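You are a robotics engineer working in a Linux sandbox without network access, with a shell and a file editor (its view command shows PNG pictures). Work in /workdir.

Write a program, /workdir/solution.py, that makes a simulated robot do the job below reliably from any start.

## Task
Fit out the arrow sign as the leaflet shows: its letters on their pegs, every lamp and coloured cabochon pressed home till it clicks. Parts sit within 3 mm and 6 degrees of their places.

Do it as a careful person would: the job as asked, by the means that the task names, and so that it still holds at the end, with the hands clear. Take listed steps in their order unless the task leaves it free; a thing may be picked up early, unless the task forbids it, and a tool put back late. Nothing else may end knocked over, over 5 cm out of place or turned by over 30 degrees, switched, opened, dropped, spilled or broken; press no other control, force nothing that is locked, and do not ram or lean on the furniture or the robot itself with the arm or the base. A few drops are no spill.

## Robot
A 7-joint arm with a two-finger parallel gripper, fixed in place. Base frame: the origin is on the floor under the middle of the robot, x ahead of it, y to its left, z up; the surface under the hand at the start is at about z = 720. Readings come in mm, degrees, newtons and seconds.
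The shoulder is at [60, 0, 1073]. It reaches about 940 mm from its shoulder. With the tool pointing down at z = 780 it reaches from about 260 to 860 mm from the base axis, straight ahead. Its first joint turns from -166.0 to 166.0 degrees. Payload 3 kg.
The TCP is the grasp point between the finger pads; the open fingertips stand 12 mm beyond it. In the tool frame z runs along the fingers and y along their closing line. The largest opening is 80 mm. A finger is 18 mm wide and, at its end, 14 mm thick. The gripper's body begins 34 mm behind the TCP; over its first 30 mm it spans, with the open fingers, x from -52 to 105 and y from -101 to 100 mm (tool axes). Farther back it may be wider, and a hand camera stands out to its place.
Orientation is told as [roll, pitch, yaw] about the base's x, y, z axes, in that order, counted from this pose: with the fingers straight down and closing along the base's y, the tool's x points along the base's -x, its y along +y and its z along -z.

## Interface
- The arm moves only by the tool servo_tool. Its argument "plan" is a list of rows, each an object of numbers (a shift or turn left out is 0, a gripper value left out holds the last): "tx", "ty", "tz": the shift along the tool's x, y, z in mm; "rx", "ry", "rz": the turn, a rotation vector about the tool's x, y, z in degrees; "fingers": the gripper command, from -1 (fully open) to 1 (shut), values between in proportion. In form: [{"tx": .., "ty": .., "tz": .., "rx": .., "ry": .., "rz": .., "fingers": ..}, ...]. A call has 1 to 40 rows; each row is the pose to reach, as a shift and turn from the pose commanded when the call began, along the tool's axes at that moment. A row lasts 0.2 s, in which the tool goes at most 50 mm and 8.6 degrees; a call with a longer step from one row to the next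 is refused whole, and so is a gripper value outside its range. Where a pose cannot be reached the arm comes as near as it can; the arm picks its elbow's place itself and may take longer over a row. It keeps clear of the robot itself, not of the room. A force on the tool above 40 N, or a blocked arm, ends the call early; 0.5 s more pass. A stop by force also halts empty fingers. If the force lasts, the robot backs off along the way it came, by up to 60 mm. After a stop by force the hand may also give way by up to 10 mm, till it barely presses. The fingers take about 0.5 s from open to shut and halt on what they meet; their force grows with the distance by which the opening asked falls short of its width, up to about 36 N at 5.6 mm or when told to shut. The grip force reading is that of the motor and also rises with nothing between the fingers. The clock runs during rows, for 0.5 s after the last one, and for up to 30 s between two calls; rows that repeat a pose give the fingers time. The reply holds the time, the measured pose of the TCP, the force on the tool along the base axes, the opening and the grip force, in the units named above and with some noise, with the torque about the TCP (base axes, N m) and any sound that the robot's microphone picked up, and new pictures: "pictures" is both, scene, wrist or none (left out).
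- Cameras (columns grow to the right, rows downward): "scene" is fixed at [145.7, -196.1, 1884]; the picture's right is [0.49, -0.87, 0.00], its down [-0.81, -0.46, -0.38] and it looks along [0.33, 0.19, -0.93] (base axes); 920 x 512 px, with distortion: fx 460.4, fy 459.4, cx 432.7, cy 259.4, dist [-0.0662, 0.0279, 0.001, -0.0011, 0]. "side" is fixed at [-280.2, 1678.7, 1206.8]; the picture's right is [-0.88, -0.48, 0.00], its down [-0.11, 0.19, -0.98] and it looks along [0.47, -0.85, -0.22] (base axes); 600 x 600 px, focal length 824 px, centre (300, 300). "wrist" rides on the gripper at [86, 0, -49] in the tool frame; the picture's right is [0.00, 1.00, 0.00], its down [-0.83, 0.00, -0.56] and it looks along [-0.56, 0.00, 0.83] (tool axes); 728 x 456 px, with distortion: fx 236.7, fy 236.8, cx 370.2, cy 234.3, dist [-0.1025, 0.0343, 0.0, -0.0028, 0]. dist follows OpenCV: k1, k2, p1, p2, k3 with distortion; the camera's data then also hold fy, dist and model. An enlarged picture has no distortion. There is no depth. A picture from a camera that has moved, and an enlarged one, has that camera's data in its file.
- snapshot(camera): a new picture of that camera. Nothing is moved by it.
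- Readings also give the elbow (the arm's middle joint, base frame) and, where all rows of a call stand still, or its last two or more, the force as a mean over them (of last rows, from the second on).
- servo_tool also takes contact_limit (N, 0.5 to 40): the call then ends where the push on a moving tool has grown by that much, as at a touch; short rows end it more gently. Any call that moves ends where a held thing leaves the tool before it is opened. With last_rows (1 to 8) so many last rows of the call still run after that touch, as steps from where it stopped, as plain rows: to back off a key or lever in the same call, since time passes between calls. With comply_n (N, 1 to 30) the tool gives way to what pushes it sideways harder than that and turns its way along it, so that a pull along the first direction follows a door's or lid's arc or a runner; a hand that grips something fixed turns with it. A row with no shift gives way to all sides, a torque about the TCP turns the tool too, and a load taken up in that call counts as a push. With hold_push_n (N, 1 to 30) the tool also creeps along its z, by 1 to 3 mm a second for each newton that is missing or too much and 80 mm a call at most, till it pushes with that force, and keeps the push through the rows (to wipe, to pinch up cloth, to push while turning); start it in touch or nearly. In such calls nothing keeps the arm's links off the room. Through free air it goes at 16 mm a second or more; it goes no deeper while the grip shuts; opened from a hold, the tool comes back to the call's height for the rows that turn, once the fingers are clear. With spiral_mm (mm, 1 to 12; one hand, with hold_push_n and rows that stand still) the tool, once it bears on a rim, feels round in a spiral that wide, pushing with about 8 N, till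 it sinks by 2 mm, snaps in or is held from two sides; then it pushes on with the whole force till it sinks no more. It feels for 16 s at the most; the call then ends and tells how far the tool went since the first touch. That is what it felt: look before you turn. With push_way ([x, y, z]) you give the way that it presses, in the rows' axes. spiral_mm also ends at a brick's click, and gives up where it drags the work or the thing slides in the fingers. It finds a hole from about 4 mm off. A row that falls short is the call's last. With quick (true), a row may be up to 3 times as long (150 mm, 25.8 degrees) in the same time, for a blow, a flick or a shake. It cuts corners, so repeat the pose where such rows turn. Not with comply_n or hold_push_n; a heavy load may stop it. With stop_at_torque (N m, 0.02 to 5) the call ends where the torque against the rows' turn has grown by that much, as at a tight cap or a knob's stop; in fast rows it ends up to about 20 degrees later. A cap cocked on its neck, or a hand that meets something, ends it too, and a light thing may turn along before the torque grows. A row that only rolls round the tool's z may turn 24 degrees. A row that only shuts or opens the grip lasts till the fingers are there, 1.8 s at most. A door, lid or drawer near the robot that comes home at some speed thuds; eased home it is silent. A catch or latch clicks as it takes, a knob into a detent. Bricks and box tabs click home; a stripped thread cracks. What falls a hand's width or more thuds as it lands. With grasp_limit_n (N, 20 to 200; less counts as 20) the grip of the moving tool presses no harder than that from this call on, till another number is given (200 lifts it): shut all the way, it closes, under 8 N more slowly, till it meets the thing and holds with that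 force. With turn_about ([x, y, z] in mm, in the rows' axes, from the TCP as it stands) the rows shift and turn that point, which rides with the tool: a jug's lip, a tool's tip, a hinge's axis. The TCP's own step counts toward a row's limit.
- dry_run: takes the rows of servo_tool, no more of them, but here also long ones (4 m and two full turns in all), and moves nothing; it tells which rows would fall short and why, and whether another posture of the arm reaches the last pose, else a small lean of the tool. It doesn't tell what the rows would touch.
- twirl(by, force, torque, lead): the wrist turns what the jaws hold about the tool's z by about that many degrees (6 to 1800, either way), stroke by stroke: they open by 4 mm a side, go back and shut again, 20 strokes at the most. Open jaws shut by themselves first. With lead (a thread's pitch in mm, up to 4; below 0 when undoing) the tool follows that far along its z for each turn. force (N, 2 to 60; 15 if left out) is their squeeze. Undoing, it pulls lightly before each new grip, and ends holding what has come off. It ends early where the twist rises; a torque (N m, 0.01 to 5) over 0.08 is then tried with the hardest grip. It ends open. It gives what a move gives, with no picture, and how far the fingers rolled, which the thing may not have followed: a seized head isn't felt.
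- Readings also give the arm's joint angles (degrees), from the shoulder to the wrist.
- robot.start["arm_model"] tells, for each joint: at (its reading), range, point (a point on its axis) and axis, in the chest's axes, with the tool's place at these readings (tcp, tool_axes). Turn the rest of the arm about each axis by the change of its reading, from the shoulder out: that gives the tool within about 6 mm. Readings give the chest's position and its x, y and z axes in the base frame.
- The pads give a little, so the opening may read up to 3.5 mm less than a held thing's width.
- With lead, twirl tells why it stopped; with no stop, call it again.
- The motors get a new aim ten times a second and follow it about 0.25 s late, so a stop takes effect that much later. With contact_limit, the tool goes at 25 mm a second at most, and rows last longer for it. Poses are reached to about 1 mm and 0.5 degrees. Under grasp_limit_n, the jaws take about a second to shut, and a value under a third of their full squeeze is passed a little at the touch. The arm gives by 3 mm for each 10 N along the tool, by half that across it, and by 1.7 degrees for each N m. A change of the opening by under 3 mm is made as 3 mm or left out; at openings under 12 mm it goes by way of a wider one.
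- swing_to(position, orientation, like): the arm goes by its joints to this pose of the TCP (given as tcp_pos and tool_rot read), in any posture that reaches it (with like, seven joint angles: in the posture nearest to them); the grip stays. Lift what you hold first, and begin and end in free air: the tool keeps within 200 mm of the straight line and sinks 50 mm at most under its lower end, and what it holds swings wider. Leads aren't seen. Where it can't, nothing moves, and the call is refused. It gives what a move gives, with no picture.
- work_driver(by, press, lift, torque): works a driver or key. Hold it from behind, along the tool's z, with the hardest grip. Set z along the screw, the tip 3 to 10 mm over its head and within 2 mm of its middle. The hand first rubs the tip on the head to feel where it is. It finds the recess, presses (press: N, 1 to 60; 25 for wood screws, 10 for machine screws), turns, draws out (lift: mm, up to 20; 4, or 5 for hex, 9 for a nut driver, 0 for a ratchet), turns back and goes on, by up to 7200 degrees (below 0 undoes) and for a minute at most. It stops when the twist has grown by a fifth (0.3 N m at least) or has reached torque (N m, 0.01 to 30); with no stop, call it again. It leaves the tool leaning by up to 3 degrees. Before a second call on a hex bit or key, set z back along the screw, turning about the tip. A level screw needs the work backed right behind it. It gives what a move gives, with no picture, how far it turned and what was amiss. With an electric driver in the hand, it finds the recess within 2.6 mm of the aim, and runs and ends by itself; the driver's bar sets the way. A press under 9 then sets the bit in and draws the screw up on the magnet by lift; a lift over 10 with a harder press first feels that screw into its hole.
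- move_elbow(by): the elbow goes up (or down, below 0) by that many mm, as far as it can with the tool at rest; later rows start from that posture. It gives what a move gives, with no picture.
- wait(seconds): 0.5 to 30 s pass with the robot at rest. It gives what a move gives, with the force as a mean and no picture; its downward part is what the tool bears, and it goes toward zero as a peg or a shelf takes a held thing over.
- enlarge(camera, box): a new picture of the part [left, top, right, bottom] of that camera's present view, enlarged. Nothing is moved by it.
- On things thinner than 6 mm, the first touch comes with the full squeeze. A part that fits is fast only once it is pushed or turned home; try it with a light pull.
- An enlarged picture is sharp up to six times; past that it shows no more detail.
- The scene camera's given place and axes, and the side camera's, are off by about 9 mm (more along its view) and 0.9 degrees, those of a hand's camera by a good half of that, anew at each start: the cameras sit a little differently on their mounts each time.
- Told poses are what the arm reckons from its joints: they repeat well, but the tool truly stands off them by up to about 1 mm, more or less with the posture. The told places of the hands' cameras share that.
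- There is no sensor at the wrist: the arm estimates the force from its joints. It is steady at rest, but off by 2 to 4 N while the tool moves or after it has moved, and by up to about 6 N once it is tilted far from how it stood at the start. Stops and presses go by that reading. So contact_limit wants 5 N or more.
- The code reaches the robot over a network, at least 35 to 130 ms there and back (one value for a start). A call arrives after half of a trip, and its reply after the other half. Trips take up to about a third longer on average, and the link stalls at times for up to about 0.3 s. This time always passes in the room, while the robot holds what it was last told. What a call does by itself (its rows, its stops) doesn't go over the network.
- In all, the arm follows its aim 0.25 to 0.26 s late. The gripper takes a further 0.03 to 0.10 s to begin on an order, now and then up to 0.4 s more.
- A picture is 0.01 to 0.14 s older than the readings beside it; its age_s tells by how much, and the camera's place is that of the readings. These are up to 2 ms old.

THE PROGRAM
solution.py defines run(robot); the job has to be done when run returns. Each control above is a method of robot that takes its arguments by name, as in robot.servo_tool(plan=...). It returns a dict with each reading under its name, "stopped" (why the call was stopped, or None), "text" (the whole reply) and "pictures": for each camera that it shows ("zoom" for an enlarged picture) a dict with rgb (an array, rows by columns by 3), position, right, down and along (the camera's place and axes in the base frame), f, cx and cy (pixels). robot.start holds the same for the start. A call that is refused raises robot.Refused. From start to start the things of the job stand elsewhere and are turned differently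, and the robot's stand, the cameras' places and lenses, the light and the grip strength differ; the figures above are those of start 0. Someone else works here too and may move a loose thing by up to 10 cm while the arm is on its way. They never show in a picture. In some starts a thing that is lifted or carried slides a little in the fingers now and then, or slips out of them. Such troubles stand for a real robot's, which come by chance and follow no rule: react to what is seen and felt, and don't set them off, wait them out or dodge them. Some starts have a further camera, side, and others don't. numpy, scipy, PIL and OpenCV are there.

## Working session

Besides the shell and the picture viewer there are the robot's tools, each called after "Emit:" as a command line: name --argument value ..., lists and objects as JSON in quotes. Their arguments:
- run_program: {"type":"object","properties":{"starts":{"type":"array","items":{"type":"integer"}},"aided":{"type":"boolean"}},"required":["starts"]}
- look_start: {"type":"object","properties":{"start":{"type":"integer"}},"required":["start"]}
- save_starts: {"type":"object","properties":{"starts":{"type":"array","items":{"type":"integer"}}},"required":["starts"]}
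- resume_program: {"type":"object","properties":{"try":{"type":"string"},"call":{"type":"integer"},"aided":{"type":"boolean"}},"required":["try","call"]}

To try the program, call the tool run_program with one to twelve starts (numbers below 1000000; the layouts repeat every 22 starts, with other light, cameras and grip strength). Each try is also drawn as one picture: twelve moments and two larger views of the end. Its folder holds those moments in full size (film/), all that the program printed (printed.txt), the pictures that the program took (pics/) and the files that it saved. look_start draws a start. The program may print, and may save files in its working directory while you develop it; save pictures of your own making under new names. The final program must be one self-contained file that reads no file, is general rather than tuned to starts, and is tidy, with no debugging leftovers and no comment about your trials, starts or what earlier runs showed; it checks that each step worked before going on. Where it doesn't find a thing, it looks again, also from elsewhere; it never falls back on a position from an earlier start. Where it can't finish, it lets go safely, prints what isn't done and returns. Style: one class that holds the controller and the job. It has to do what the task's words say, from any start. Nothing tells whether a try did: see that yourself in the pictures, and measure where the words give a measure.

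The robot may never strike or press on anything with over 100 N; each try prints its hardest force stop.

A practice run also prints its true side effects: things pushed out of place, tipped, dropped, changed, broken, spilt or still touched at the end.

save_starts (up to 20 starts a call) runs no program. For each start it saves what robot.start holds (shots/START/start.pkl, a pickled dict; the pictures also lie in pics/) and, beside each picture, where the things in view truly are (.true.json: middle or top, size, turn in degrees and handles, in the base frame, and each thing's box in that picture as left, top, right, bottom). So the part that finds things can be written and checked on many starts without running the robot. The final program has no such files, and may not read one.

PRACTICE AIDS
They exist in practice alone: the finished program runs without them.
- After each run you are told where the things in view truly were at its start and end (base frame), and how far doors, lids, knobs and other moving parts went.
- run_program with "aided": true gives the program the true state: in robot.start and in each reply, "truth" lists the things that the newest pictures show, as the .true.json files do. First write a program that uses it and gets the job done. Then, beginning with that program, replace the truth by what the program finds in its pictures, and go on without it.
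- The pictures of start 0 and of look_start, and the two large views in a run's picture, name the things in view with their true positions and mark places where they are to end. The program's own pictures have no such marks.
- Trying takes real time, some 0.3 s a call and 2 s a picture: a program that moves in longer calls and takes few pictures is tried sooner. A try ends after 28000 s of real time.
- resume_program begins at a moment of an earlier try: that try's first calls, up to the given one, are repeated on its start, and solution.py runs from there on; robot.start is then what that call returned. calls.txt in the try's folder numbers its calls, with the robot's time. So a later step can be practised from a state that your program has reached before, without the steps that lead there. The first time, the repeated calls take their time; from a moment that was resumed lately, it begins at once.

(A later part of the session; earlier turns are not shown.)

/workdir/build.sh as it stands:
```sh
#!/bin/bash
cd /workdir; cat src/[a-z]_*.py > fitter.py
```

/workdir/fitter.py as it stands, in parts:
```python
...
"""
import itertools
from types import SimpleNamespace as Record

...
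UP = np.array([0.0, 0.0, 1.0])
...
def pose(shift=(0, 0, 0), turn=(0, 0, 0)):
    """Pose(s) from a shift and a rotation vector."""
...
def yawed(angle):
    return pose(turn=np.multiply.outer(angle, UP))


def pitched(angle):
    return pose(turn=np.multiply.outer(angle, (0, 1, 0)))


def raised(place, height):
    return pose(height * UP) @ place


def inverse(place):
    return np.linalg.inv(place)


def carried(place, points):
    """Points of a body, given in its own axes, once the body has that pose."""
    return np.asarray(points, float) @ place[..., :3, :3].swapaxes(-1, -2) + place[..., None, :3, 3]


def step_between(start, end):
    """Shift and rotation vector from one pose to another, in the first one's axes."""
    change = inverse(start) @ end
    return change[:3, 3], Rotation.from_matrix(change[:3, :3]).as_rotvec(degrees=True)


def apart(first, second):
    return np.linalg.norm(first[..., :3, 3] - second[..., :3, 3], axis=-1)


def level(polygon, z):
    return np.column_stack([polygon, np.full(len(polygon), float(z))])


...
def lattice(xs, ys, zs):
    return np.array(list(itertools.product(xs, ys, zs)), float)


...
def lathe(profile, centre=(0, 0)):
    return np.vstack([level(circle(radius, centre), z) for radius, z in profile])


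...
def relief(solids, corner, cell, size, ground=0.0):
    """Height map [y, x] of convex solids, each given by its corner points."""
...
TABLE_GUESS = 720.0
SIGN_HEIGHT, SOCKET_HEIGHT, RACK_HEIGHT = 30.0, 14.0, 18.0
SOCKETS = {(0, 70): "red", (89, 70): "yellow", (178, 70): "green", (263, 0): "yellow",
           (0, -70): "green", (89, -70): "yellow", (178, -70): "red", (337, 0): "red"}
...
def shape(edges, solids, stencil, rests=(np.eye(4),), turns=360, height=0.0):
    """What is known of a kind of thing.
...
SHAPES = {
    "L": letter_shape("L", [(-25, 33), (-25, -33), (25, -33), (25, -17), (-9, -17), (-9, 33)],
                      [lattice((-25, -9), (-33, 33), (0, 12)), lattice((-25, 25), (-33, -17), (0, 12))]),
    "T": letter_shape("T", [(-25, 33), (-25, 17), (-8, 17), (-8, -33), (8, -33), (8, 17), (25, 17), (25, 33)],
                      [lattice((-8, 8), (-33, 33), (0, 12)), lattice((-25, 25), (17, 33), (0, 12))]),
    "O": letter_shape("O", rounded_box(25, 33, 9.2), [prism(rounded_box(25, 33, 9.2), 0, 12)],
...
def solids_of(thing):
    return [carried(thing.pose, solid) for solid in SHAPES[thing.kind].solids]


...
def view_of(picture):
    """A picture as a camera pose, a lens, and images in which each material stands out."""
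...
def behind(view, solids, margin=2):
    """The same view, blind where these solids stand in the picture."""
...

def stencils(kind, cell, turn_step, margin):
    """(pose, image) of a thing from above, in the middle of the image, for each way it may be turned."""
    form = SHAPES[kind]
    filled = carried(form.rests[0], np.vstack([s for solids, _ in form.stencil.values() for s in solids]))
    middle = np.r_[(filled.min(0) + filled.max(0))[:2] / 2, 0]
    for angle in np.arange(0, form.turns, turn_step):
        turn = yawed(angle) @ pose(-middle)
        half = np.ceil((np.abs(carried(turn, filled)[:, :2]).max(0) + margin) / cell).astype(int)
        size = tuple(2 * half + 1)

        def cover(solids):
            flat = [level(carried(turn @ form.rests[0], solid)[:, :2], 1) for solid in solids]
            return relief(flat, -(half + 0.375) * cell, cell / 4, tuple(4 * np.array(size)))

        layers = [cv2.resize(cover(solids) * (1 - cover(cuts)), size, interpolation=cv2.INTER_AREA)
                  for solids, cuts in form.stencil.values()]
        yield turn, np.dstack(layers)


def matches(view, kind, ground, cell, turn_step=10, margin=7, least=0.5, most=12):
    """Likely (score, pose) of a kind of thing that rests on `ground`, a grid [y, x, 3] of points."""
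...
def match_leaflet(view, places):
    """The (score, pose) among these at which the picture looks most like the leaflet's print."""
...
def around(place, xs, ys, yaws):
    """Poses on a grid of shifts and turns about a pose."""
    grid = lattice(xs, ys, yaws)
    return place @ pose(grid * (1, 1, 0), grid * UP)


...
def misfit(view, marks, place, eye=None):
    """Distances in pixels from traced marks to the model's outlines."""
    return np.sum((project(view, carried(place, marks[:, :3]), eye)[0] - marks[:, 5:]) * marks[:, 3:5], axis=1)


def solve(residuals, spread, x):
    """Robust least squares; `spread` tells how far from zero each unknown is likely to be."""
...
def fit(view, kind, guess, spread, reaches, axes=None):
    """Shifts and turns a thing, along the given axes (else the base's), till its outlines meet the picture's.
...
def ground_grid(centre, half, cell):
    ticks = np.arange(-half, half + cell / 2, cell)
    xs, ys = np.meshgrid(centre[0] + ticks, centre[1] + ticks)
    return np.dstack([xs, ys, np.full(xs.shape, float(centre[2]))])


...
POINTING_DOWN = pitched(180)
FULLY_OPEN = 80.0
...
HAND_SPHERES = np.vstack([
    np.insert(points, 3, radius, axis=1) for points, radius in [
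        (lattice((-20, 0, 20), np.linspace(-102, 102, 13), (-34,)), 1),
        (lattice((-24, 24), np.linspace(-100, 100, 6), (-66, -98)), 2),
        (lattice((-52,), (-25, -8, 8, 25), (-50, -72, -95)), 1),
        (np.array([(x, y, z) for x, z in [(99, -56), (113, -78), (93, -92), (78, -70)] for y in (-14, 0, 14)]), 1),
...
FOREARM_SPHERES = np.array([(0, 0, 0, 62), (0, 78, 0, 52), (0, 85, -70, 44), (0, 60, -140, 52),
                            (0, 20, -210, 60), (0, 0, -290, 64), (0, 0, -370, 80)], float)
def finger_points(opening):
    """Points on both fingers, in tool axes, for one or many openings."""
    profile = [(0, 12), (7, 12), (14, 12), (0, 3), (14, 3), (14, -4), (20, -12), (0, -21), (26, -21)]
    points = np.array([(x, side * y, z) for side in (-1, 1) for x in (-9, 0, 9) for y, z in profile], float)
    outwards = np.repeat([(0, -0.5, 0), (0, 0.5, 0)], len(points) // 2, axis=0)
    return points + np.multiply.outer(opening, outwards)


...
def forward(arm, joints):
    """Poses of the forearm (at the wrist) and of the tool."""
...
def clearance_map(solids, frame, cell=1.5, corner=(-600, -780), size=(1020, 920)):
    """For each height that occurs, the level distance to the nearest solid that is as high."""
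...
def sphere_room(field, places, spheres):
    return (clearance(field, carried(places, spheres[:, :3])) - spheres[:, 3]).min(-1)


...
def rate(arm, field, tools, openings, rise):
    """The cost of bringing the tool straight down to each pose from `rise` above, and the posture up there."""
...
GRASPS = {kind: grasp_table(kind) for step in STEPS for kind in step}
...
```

View /workdir/v/a.png

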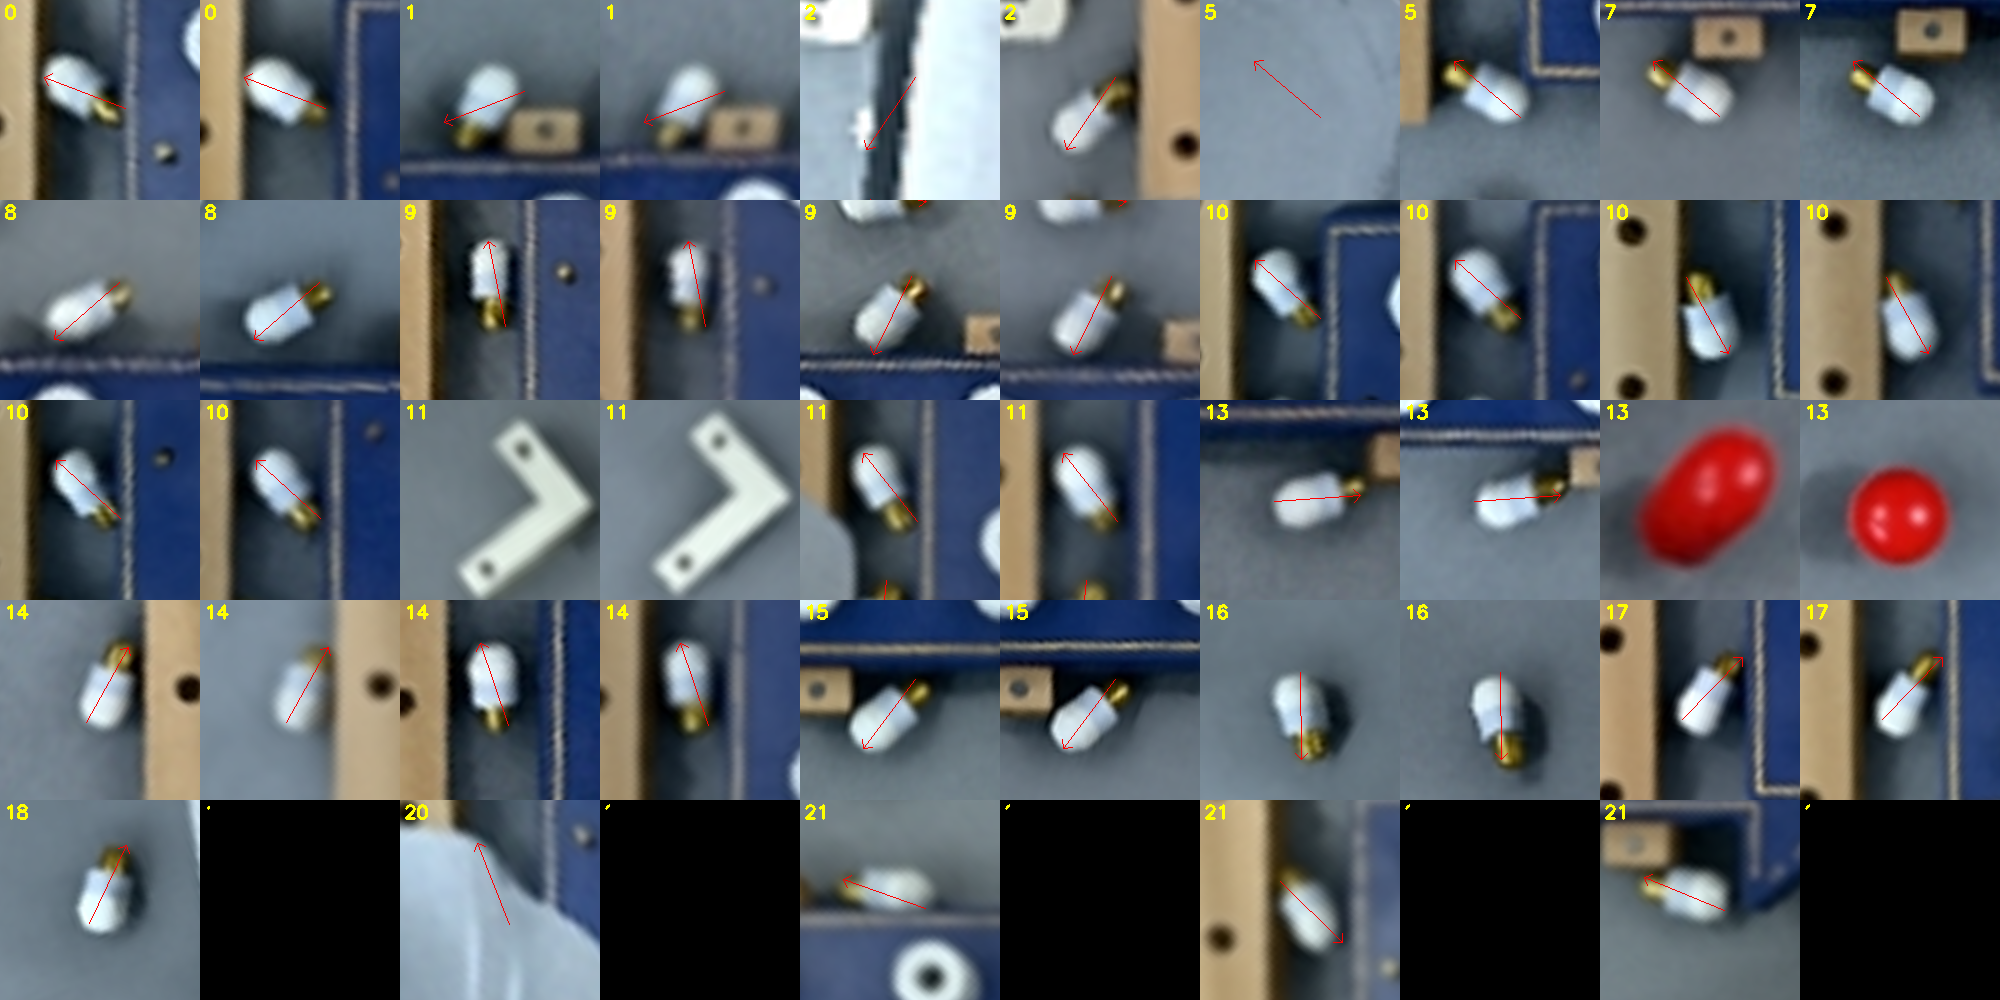

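```bash
cd /workdir; python - <<'E'
s=open('src/c_vision.py').read()
s=s.replace('def stencils(kind','@functools.lru_cache(maxsize=None)\ndef stencils(kind')
s=s.replace("    for angle in np.arange(0, form.turns, turn_step):\n","    result = []\n    for angle in np.arange(0, form.turns, turn_step):\n")
s=s.replace("        yield turn, np.dstack(layers)\n","        result.append((turn, np.dstack(layers)))\n    return result\n")
open('src/c_vision.py','w').write(s)
s=open('src/a_geometry.py').read()
s=s.replace('import itertools\n','import functools\nimport itertools\n')
s=s.replace('def level(polygon','''def twist(first, second):
    """The angle between two orientations."""
    trace = np.sum(first[..., :3, :3] * second[..., :3, :3], axis=(-1, -2))
    return np.degrees(np.arccos(np.clip((trace - 1) / 2, -1, 1)))


def level(polygon''')
open('src/a_geometry.py','w').write(s)
E
cat > src/e_job.py <<'E'
# ---------------------------------------------------------------- controller and job

# How far a fit may move a thing: along x, y, z, and about x, y, z.
RESTING = (4, 4, 0.05, 0.05, 0.05, 12)
ANYHOW = (15, 15, 15, 2, 2, 4)
LINE_OF_SIGHT = np.array([-np.sin(np.radians(20)), 0, np.cos(np.radians(20))])


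class Setback(Exception):
    """An attempt did not work out; another way may."""


class SignFitter:
    def __init__(self, robot):
        self.robot = robot
        self.held = None
        self.heard = []
        self.read(robot.start)
        model = robot.start["arm_model"]
        low, high = np.array(model["range"], float).T
        self.arm = Record(shoulder=np.add(robot.start["chest position"], model["point"][0]), low=low, high=high)
        self.lens = robot.start["pictures"]["wrist"]
        self.told_mount = inverse(self.tool) @ view_of(self.lens).eye
        self.mount_error = np.eye(4)
        self.table = TABLE_GUESS
        self.sign = self.rack = self.leaflet = None
        self.parts, self.seats, self.shunned = [], [], []

    # ------------------------------------------------------------ moving

    def call(self, control, **arguments):
        try:
            return self.read(getattr(self.robot, control)(**arguments))
        except self.robot.Refused as refusal:
            raise Setback(f"{control} was refused: {refusal}") from refusal

    def read(self, reply):
        self.tool = pose(reply["tcp_pos"])
        self.tool[:3, :3] = Rotation.from_euler("xyz", reply["tool_rot"], degrees=True).as_matrix()
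        self.tool = self.tool @ POINTING_DOWN
        self.joints, self.width, self.force = np.array(reply["joint angles"]), reply["width"], np.array(reply["force"])
        self.heard.append(str(reply.get("heard", "")))
        if self.held and self.width < self.held.least_width:
            kind, self.held = self.held.kind, None
            raise Setback(f"the {kind} left the fingers")
        return reply

    def shift(self, shift, turn=(0, 0, 0), pace=40, opening=None, **options):
        """One straight move in tool axes, `pace` mm a row. True if nothing stopped it."""
        rows = int(np.clip(np.ceil(max(np.linalg.norm(shift) / pace, np.linalg.norm(turn) / 8)), 1, 40))
        fingers = {} if opening is None else {"fingers": float(1 - 2 * min(opening, FULLY_OPEN) / FULLY_OPEN)}
        plan = [dict(zip(("tx", "ty", "tz", "rx", "ry", "rz"), (np.r_[shift, turn] * (row + 1) / rows).tolist()), **fingers)
                for row in range(rows)]
        return not self.call("servo_tool", plan=plan, **options)["stopped"]

    def move(self, target, **options):
        return self.shift(*step_between(self.tool, target), **options)

    def slide(self, offset, **options):
        """A move along the base's axes that keeps the tool's orientation."""
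        return self.shift(offset @ self.tool[:3, :3], **options)

    def grip(self, opening):
        self.shift((0, 0, 0), opening=opening)

    def settle(self, point, goal, tolerance):
        """Small corrections till a point that rides with the tool is at the goal."""
        for _ in range(3):
            error = goal - carried(self.tool, [point])[0]
            if np.linalg.norm(error) < tolerance:
                return
            self.slide(error, pace=10)

    def field(self, without=None):
        """The clearance map of all that is known; till the leaflet is found, all at its height is shunned."""
        x, y, z = self.arm.shoulder
        solids = [lathe([(92, self.table), (92, z + 60)], (x, y)),
                  lattice((x - 260, x + 92), (y - 145, y + 145), (self.table, self.table + 22))]
        for thing in [self.sign, self.rack, self.leaflet] + self.parts:
            if thing and thing is not without:
                solids += solids_of(thing)
        if not self.leaflet:
            solids.append(lattice((-2000, 2000), (-2000, 2000), (self.table, self.table + 280)))
        return clearance_map(solids, raised(self.sign.pose, -SIGN_HEIGHT) if self.sign else pose((200, 0, self.table)))

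    def room(self, field, joints):
        """The least clearance of the forearm, the hand and what it holds, for each posture."""
        forearms, tools = forward(self.arm, joints)
        riders = [HAND_SPHERES, np.insert(finger_points(self.width)[::2], 3, 0, axis=1)]
        if self.held:
            load = carried(self.held.pose, np.vstack(SHAPES[self.held.kind].solids))
            riders.append(np.insert(load[::len(load) // 16], 3, 3, axis=1))
        return np.minimum(sphere_room(field, tools, np.vstack(riders)), sphere_room(field, forearms, FOREARM_SPHERES))

    def route(self, goal):
        """Postures to swing through, the last one being the goal."""
        field, shares = self.field(), np.linspace(0, 1, 25)[:, None]
        needed = min(30, 0.8 * self.room(field, np.array([self.joints, goal])).min())
        lifts = [np.array([0, -back, 0, fold, 0, 0, 0], float) for back in (0, 8, 16, 28, 42) for fold in (0, -12, 15, -28, 35)]
        for lift in sorted(lifts, key=np.linalg.norm):
            for vias in ([(self.joints + goal) / 2 + lift], [self.joints + lift, goal + lift]):
                stops = [self.joints, *np.clip(vias, self.arm.low + 5, self.arm.high - 5), goal]
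                paths = np.array([start + shares * (end - start) for start, end in zip(stops, stops[1:])])
                if self.room(field, paths).min() > needed:
                    return stops[1:] if lift.any() else [goal]
        raise Setback("there is no free way there")

    def swing(self, goal):
        """Swings by the joints, in pieces short enough for the tool to keep near a straight line."""
        shares = np.linspace(0, 1, 9)[:, None]
        tools = forward(self.arm, self.joints + shares * (goal - self.joints))[1]
        path = tools[:, :3, 3]
        bulge = np.linalg.norm(path - path[0] - shares * (path[-1] - path[0]), axis=1).max()
        if bulge > 150 or path[:, 2].min() < path[[0, -1], 2].min() - 35:
            self.swing((self.joints + goal) / 2)
            return self.swing(goal)
        angles = Rotation.from_matrix((tools[-1] @ POINTING_DOWN)[:3, :3]).as_euler("xyz", degrees=True)
        self.call("swing_to", position=path[-1].tolist(), orientation=angles.tolist(), like=goal.tolist())
        if apart(self.tool, tools[-1]) > 10:
            raise Setback("the swing fell short")

    def travel(self, goal):
        if np.abs(goal - self.joints).max() > 1:
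            for stop in self.route(goal):
                self.swing(stop)

    # ------------------------------------------------------------ looking

    def look(self, centre=None, radius=0.0):
        """A wrist picture: all of it, or enlarged about a place."""
        rows, columns = self.lens["rgb"].shape[:2]
        box = np.array([0, 0, columns, rows])
        if centre is not None:
            local = carried(inverse(self.tool @ self.told_mount @ self.mount_error), [centre])
            camera = np.array([[self.lens["f"], 0, self.lens["cx"]], [0, self.lens["fy"], self.lens["cy"]], [0, 0, 1]])
            middle = cv2.projectPoints(local, np.zeros(3), np.zeros(3), camera, np.array(self.lens["dist"]))[0].ravel()
            half = box[2:] * np.clip(radius * self.lens["f"] / max(local[0, 2], 1) / rows, 1 / 12, 1 / 2)
            middle = np.clip(middle, half, box[2:] - half)
            box = np.r_[middle - half, middle + half].round().astype(int)
        view = view_of(self.call("enlarge", camera="wrist", box=box.tolist())["pictures"]["zoom"])
        view.eye = view.told_eye @ self.mount_error
        fingers = np.split(carried(self.tool, finger_points(self.width)), 2)
        tips = [finger[finger_points(0)[:len(finger), 2] > -5] for finger in fingers]
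        roots = [finger[finger_points(0)[:len(finger), 2] < 0] for finger in fingers]
        return behind(view, tips + roots + [carried(self.tool, lattice((-20, 20), (-102, 102), (-34, -40)))], margin=3)

    def go_and_see(self, point, distance, leans=(20, 5, 35, -10, 50), yaw=None):
        """Brings the wrist camera to where it has that point in the free part of its picture."""
        grid = lattice(range(0, 360, 15), leans, (0,))
        spot = self.told_mount[:3, 3] + distance * LINE_OF_SIGHT
        tools = pose(point) @ yawed(grid[:, 0]) @ POINTING_DOWN @ pitched(grid[:, 1]) @ pose(-spot)
        costs, joints = rate(self.arm, self.field(), tools, FULLY_OPEN, 0)
        costs += self.shunning(tools) + np.abs(grid[:, 1] - leans[0]) / 8
        if yaw is None:
            costs += np.abs(np.nan_to_num(joints) - self.joints).max(1) / 100
        else:
            costs += np.abs((grid[:, 0] - yaw + 180) % 360 - 180) / 20
        for choice in np.argsort(costs)[:min(3, np.isfinite(costs).sum())]:
            try:
                self.travel(joints[choice])
                return True
            except Setback as setback:
                print(f"Another viewpoint is needed: {setback}.")
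                self.shunned.append(tools[choice])
        return False

    def shunning(self, tools):
        """An extra cost for tool poses like those that went wrong before."""
        return sum(4.0 * ((apart(tools, bad) < 15) & (twist(tools, bad) < 12)) for bad in self.shunned)

    def sign_in(self, view, centre, half):
        """The fit of the sign in a picture, if it shows there."""
        ground = ground_grid((*centre[:2], self.table), half, 5)
        fits = [fit(view, "sign", place @ SHAPES["sign"].rests[0], ANYHOW, (12, 8, 4, 2))
                for _, place in matches(view, "sign", ground, 5, turn_step=4, margin=25, most=3)]
        best = max(fits, key=lambda result: result.agrees * result.visible, default=None)
        return best if best and best.agrees > 0.6 and best.visible > 0.55 else None

    def find_sign(self):
        """Finds the sign with the wrist camera, trying first where the scene camera shows something like it."""
        rows, columns = self.robot.start["pictures"]["scene"]["rgb"].shape[:2]
        scene = view_of(self.call("enlarge", camera="scene", box=[0, 0, columns, rows])["pictures"]["zoom"])
        likely = matches(scene, "sign", ground_grid((300, 0, self.table), 900, 5), 5, turn_step=5, margin=25, most=1)
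        places = [carried(place, [(176, 0, 0)])[0] for _, place in likely]
        places += [carried(yawed(angle), [(520, 0, self.table)])[0] for angle in (0, 45, -45, 90, -90)]
        for place in places:
            if self.go_and_see(place, 450):
                view = self.look()
                found = self.sign_in(view, place, 500)
                if found:
                    self.sign = Record(kind="sign", pose=found.pose)
                    return view, found.marks
        raise Setback("the sign was not found")

    def on_table(self, x, y):
        """A place on the table, given along the sign's axes."""
        return carried(self.sign.pose, [(x, y, -SIGN_HEIGHT)])[0]

    def calibrate(self, first_sight):
        """Measures the sign from several sides, and with it how the wrist camera really sits on its mount."""
        sights = [first_sight]
        facing = np.degrees(np.arctan2(*(self.on_table(176, 0) - self.arm.shoulder)[1::-1]))
        for distance, lean, yaw in [(340, 45, 80), (330, -10, 0), (300, 30, -90), (260, 0, 60), (380, 20, -40)]:
            if len(sights) < 5 and self.go_and_see(self.on_table(168, 0), distance, (lean, lean + 12, lean - 12), facing + yaw):
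                view = self.look(self.on_table(168, 0), 200)
                found = self.sign_in(view, self.on_table(176, 0), 300)
                sights += [(view, found.marks)] if found else []
        if len(sights) < 4:
            raise Setback("the sign was not seen from enough sides")

        def unknowns(x):
            return pose(x[:3], x[3:6]), self.sign.pose @ pose(x[6:9], x[9:])

        def residuals(x):
            mount_error, sign = unknowns(x)
            return np.concatenate([misfit(view, marks, sign, view.told_eye @ mount_error) for view, marks in sights])

        self.sign.pose = pose(self.sign.pose[:3, 3]) @ yawed(heading(self.sign.pose))
        x = np.zeros(12)
        for _ in range(4):
            x = solve(residuals, np.array([10, 10, 10, 1, 1, 1, 30, 30, 30, 0.01, 0.01, 2]), x)
        self.mount_error, self.sign.pose = unknowns(x)
        self.table = self.sign.pose[2, 3] - SIGN_HEIGHT
        log("calibrated", x.round(2), np.median(np.abs(residuals(x))).round(2), self.sign.pose[:3, 3].round(1), heading(self.sign.pose), len(sights))

    def note_leaflet(self, view):
        places = around(raised(self.sign.pose, -SIGN_HEIGHT), range(-200, 560, 12), range(150, 480, 10), range(-30, 31, 5))
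        place = match_leaflet(view, places)[1]
        score, place = match_leaflet(view, around(place, range(-15, 16, 3), range(-15, 16, 3), range(-6, 7)))
        log("leaflet", score, (inverse(self.sign.pose) @ place)[:3, 3].round())
        if score > 0.8:
            self.leaflet = Record(kind="leaflet", pose=place)
        return score > 0.8

    def find_leaflet(self):
        for x, y in [(176, 200), (176, 100), (0, 200), (350, 200)]:
            if self.go_and_see(self.on_table(x, y), 480) and self.note_leaflet(self.look()):
                return
        raise Setback("the leaflet was not found")

    def note_rack(self, view, centre):
        for _, place in matches(view, "rack", ground_grid(centre, 400, 4), 4, turn_step=5, margin=15, least=0.7, most=2):
            found = fit(view, "rack", place @ SHAPES["rack"].rests[0], RESTING, (8, 4, 2))
            if found.agrees > 0.6 and found.visible > 0.7:
                log("rack", found.agrees, (inverse(self.sign.pose) @ found.pose)[:3, 3].round(1))
                self.rack = Record(kind="rack", pose=found.pose)
                return

    def scan(self, view, centre, half):
        """Notes the loose parts that a picture shows about a place, and gives them."""
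        view = behind(view, solids_of(self.leaflet))
        ground = ground_grid(centre, half, 2)
        supports = [carried(self.sign.pose, solid) for solid in SHAPES["sign"].board] + (solids_of(self.rack) if self.rack else [])
        ground[..., 2] = relief(supports, ground[0, 0, :2], 2, ground.shape[1::-1], self.table)
        taken = [middle_of(part) for part in self.parts if part.seat] + list(carried(self.sign.pose, level(list(SOCKETS), 7)))
        sightings = []
        for kind in GRASPS:
            for score, place in matches(view, kind, ground, 2):
                if np.linalg.norm((place[:3, 3] - self.arm.shoulder)[:2]) < 950:
                    found = fit(view, kind, place @ SHAPES[kind].rests[0], RESTING, (4, 2.5, 1.5))
                    if found.agrees > 0.55 and found.visible > 0.6:
                        sightings.append(Record(kind=kind, pose=found.pose, seat=None, score=score * found.agrees,
                                                blur=apart(view.eye, found.pose) / view.f))
        seen = []
        for sighting in sorted(sightings, key=lambda part: -part.score - 0.3 * (part.kind != "lamp")):
            if np.linalg.norm((taken - middle_of(sighting))[:, :2], axis=1).min() < 20:
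                continue
            taken.append(middle_of(sighting))
            known = next((part for part in self.parts if not part.seat
                          and np.linalg.norm((middle_of(part) - middle_of(sighting))[:2]) < 18), None)
            if known is None:
                self.parts.append(sighting)
            elif sighting.blur < 0.8 or sighting.score / sighting.blur > known.score / known.blur:
                vars(known).update(vars(sighting))
            seen.append(known or sighting)
        return seen

    def loose(self, kind):
        return [part for part in self.parts if part.kind == kind and not part.seat]

    def look_over(self, place, distance):
        """Looks down on a place and notes what lies about it."""
        if self.go_and_see(place, distance):
            view = self.look()
            if not self.rack:
                self.note_rack(view, place)
            self.scan(view, place, 0.9 * distance)

    def survey(self):
        for x, y in [(-270, -70), (-270, 240), (130, 170), (530, 240), (530, -70), (130, -110)]:
            self.look_over(self.on_table(x, y), 380)

    def prepare(self):
        self.slide(max(0, self.table + 340 - self.tool[2, 3]) * UP, opening=FULLY_OPEN)
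        view, marks = self.find_sign()
        if not self.note_leaflet(view):
            self.find_leaflet()
        self.calibrate((view, marks))
        view.eye = view.told_eye @ self.mount_error
        if not self.note_leaflet(view):
            self.find_leaflet()
        self.note_rack(view, self.on_table(0, 0))
        self.survey()


def log(*words):
    print(*words)


def run(robot):
    SignFitter(robot).prepare()
E
python - <<'E'
s=open('/workdir/src/a_geometry.py').read()
s=s.replace('def twist(','''def heading(place):
    return np.degrees(np.arctan2(place[1, 0], place[0, 0]))


def twist(''')
open('/workdir/src/a_geometry.py','w').write(s)
s=open('/workdir/src/b_kit.py').read()
s+='''def middle_of(thing):
    corners = np.vstack(solids_of(thing))
    return (corners.min(0) + corners.max(0)) / 2


'''
open('/workdir/src/b_kit.py','w').write(s)
E
./build.sh
cat > harness.py <<'E'
import pickle,time,traceback,sys,cv2,numpy as np
class Rec:
    """records all replies for offline replay"""
    def __init__(s,robot): s._r=robot; s.start=robot.start; s.Refused=robot.Refused; s.log=[]
    def __getattr__(s,k):
        def f(**kw):
            try: r=getattr(s._r,k)(**kw)
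            except s.Refused as e: s.log.append((k,kw,'REFUSED '+str(e))); raise
            s.log.append((k,kw,r)); return r
        return f
    def save(s,**extra):
        def pack(r):
            if isinstance(r,str): return r
            r=dict(r); r['pictures']={k:dict(p,rgb=cv2.imencode('.png',p['rgb'])[1]) for k,p in (r.get('pictures') or {}).items()}; return r
        pickle.dump(dict(start=pack(s.start),log=[(k,kw,pack(r)) for k,kw,r in s.log],**extra),open('rec.pkl','wb'))
def unpack(r):
    if isinstance(r,str): return r
    r=dict(r); r['pictures']={k:dict(p,rgb=cv2.imdecode(p['rgb'],1)) for k,p in r['pictures'].items()}; return r
class End(BaseException): pass
class Replay:
    class Refused(Exception): pass
    def __init__(s,run):
        s.d=pickle.load(open(run+'/rec.pkl','rb')); s.start=unpack(s.d['start']); s.i=0
    def __getattr__(s,k):
        def f(**kw):
            if s.i>=len(s.d['log']): raise End('end')
            k2,kw2,r=s.d['log'][s.i]
            if k2!=k: raise End(f'diverged at {s.i}: {k} vs {k2}')
            s.i+=1
            if isinstance(r,str): raise s.Refused(r)
            return unpack(r)
        return f
E
cat > solution.py <<'E'
import sys,time,traceback
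sys.path.insert(0,'/workdir')
from harness import Rec
import fitter, numpy as np
def run(robot):
    r=Rec(robot); t=time.time(); c=time.process_time(); j=fitter.SignFitter(r)
    try: j.prepare()
    except Exception: print(traceback.format_exc())
    finally: r.save(state=dict(sign=j.sign,rack=j.rack,leaflet=j.leaflet,parts=j.parts,mount=j.mount_error))
    print({k:len(j.loose(k)) for k in fitter.GRASPS},'real %.0f cpu %.0f'%(time.time()-t,time.process_time()-c),len(r.log))
E
```

```text
(no output)
```

Emit:
run_program --starts '[0,21]'

```text
start 0: the program ran to its end; ended at 1 s after 2 calls; force stops 0; side effects: none; picture: runs/010_start0/film.png
truly, at the start (base frame, mm): angled letter middle [803.0, 452.0, 726.0], turned -48.0 degrees; round letter middle [564.0, 561.0, 726.0], turned 72.0 degrees; crossed letter middle [678.0, 393.0, 726.0], turned 91.0 degrees; round letter middle [648.0, 260.0, 726.0], turned 74.0 degrees; plug-in lamp middle [297.0, 426.0, 730.0], turned 177.0 degrees; plug-in lamp middle [574.0, 491.0, 730.0], turned 179.0 degrees; plug-in lamp middle [512.0, 277.0, 730.0], turned 159.0 degrees; plug-in lamp middle [499.0, 466.0, 730.0], turned -169.0 degrees; plug-in lamp middle [461.0, 433.0, 730.0], turned 82.0 degrees; plug-in lamp middle [653.0, 68.0, 730.0], turned 115.0 degrees; plug-in lamp middle [271.0, 196.0, 730.0], turned -155.0 degrees; plug-in lamp middle [377.0, 529.0, 730.0], turned 129.0 degrees; cabochon middle [324.0, -113.0, 744.0], turned -157.0 degrees; cabochon middle [501.0, -264.0, 744.0], turned 160.0 degrees; cabochon middle [629.0, -212.0, 744.0], turned 76.0 degrees; cabochon middle [366.0, -280.0, 744.0], turned -107.0 degrees
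truly, at the end (base frame, mm): angled letter middle [803.0, 452.0, 726.0], turned -48.0 degrees; round letter middle [564.0, 561.0, 726.0], turned 72.0 degrees; crossed letter middle [678.0, 393.0, 726.0], turned 91.0 degrees; round letter middle [648.0, 260.0, 726.0], turned 74.0 degrees; plug-in lamp middle [297.0, 426.0, 730.0], turned 177.0 degrees; plug-in lamp middle [574.0, 491.0, 730.0], turned 179.0 degrees; plug-in lamp middle [512.0, 277.0, 730.0], turned 159.0 degrees; plug-in lamp middle [499.0, 466.0, 730.0], turned -169.0 degrees; plug-in lamp middle [461.0, 433.0, 730.0], turned 82.0 degrees; plug-in lamp middle [653.0, 68.0, 730.0], turned 115.0 degrees; plug-in lamp middle [271.0, 196.0, 730.0], turned -155.0 degrees; plug-in lamp middle [377.0, 529.0, 730.0], turned 129.0 degrees; cabochon middle [324.0, -113.0, 744.0], turned -157.0 degrees; cabochon middle [501.0, -264.0, 744.0], turned 160.0 degrees; cabochon middle [629.0, -212.0, 744.0], turned 76.0 degrees; cabochon middle [366.0, -280.0, 744.0], turned -107.0 degrees
Traceback (most recent call last):
  File "solution.py", line 7, in run
    try: j.prepare()
         ~~~~~~~~~^^
  File "/workdir/fitter.py", line 910, in prepare
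    view, marks = self.find_sign()
                  ~~~~~~~~~~~~~~^^
  File "/workdir/fitter.py", line 797, in find_sign
    scene = view_of(self.call("enlarge", camera="scene", box=[0, 0, columns, rows])["pictures"]["zoom"])
                    ~~~~~~~~~^^^^^^^^^^^^^^^^^^^^^^^^^^^^^^^^^^^^^^^^^^^^^^^^^^^^^^
  File "/workdir/fitter.py", line 648, in call
    return self.read(getattr(self.robot, control)(**arguments))
           ~~~~~~~~~^^^^^^^^^^^^^^^^^^^^^^^^^^^^^^^^^^^^^^^^^^^
  File "/workdir/fitter.py", line 653, in read
    self.tool = pose(reply["tcp_pos"])
                     ~~~~~^^^^^^^^^^^
KeyError: 'tcp_pos'

{'L': 0, 'O': 0, 'T': 0, 'lamp': 0, 'red': 0, 'yellow': 0, 'green': 0} real 3 cpu 0 2

start 21: the program ran to its end; ended at 1 s after 2 calls; force stops 0; side effects: none; picture: runs/010_start21/film.png
truly, at the start (base frame, mm): angled letter middle [495.0, 336.0, 726.0], turned -89.0 degrees; round letter middle [254.0, 385.0, 726.0], turned 89.0 degrees; crossed letter middle [622.0, 392.0, 726.0], turned 172.0 degrees; round letter middle [396.0, 401.0, 726.0], turned -152.0 degrees; plug-in lamp middle [336.0, 297.0, 730.0], turned 143.0 degrees; plug-in lamp middle [220.0, 60.0, 730.0], turned 149.0 degrees; plug-in lamp middle [522.0, -2.0, 730.0], turned 161.0 degrees; plug-in lamp middle [459.0, 130.0, 730.0], turned -45.0 degrees; plug-in lamp middle [715.0, 147.0, 730.0], turned 56.0 degrees; plug-in lamp middle [268.0, -141.0, 730.0], turned 157.0 degrees; plug-in lamp middle [590.0, 0.0, 730.0], turned 67.0 degrees; plug-in lamp middle [587.0, -89.0, 730.0], turned -167.0 degrees; cabochon middle [461.0, -625.0, 744.0], turned -129.0 degrees; cabochon middle [597.0, -329.0, 744.0], turned -131.0 degrees; cabochon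 middle [250.0, -342.0, 744.0], turned -47.0 degrees; cabochon middle [512.0, -376.0, 744.0], turned -56.0 degrees
truly, at the end (base frame, mm): angled letter middle [495.0, 336.0, 726.0], turned -89.0 degrees; round letter middle [254.0, 385.0, 726.0], turned 89.0 degrees; crossed letter middle [622.0, 392.0, 726.0], turned 172.0 degrees; round letter middle [396.0, 401.0, 726.0], turned -152.0 degrees; plug-in lamp middle [336.0, 297.0, 730.0], turned 143.0 degrees; plug-in lamp middle [220.0, 60.0, 730.0], turned 149.0 degrees; plug-in lamp middle [522.0, -2.0, 730.0], turned 161.0 degrees; plug-in lamp middle [459.0, 130.0, 730.0], turned -45.0 degrees; plug-in lamp middle [715.0, 147.0, 730.0], turned 56.0 degrees; plug-in lamp middle [268.0, -141.0, 730.0], turned 157.0 degrees; plug-in lamp middle [590.0, 0.0, 730.0], turned 67.0 degrees; plug-in lamp middle [587.0, -89.0, 730.0], turned -167.0 degrees; cabochon middle [461.0, -625.0, 744.0], turned -129.0 degrees; cabochon middle [597.0, -329.0, 744.0], turned -131.0 degrees; cabochon middle [250.0, -342.0, 744.0], turned -47.0 degrees; cabochon middle [512.0, -376.0, 744.0], turned -56.0 degrees
Traceback (most recent call last):
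  File "solution.py", line 7, in run
    try: j.prepare()
         ~~~~~~~~~^^
  File "/workdir/fitter.py", line 910, in prepare
    view, marks = self.find_sign()
                  ~~~~~~~~~~~~~~^^
  File "/workdir/fitter.py", line 797, in find_sign
    scene = view_of(self.call("enlarge", camera="scene", box=[0, 0, columns, rows])["pictures"]["zoom"])
                    ~~~~~~~~~^^^^^^^^^^^^^^^^^^^^^^^^^^^^^^^^^^^^^^^^^^^^^^^^^^^^^^
  File "/workdir/fitter.py", line 648, in call
    return self.read(getattr(self.robot, control)(**arguments))
           ~~~~~~~~~^^^^^^^^^^^^^^^^^^^^^^^^^^^^^^^^^^^^^^^^^^^
  File "/workdir/fitter.py", line 653, in read
    self.tool = pose(reply["tcp_pos"])
                     ~~~~~^^^^^^^^^^^
KeyError: 'tcp_pos'

{'L': 0, 'O': 0, 'T': 0, 'lamp': 0, 'red': 0, 'yellow': 0, 'green': 0} real 2 cpu 0 2
```

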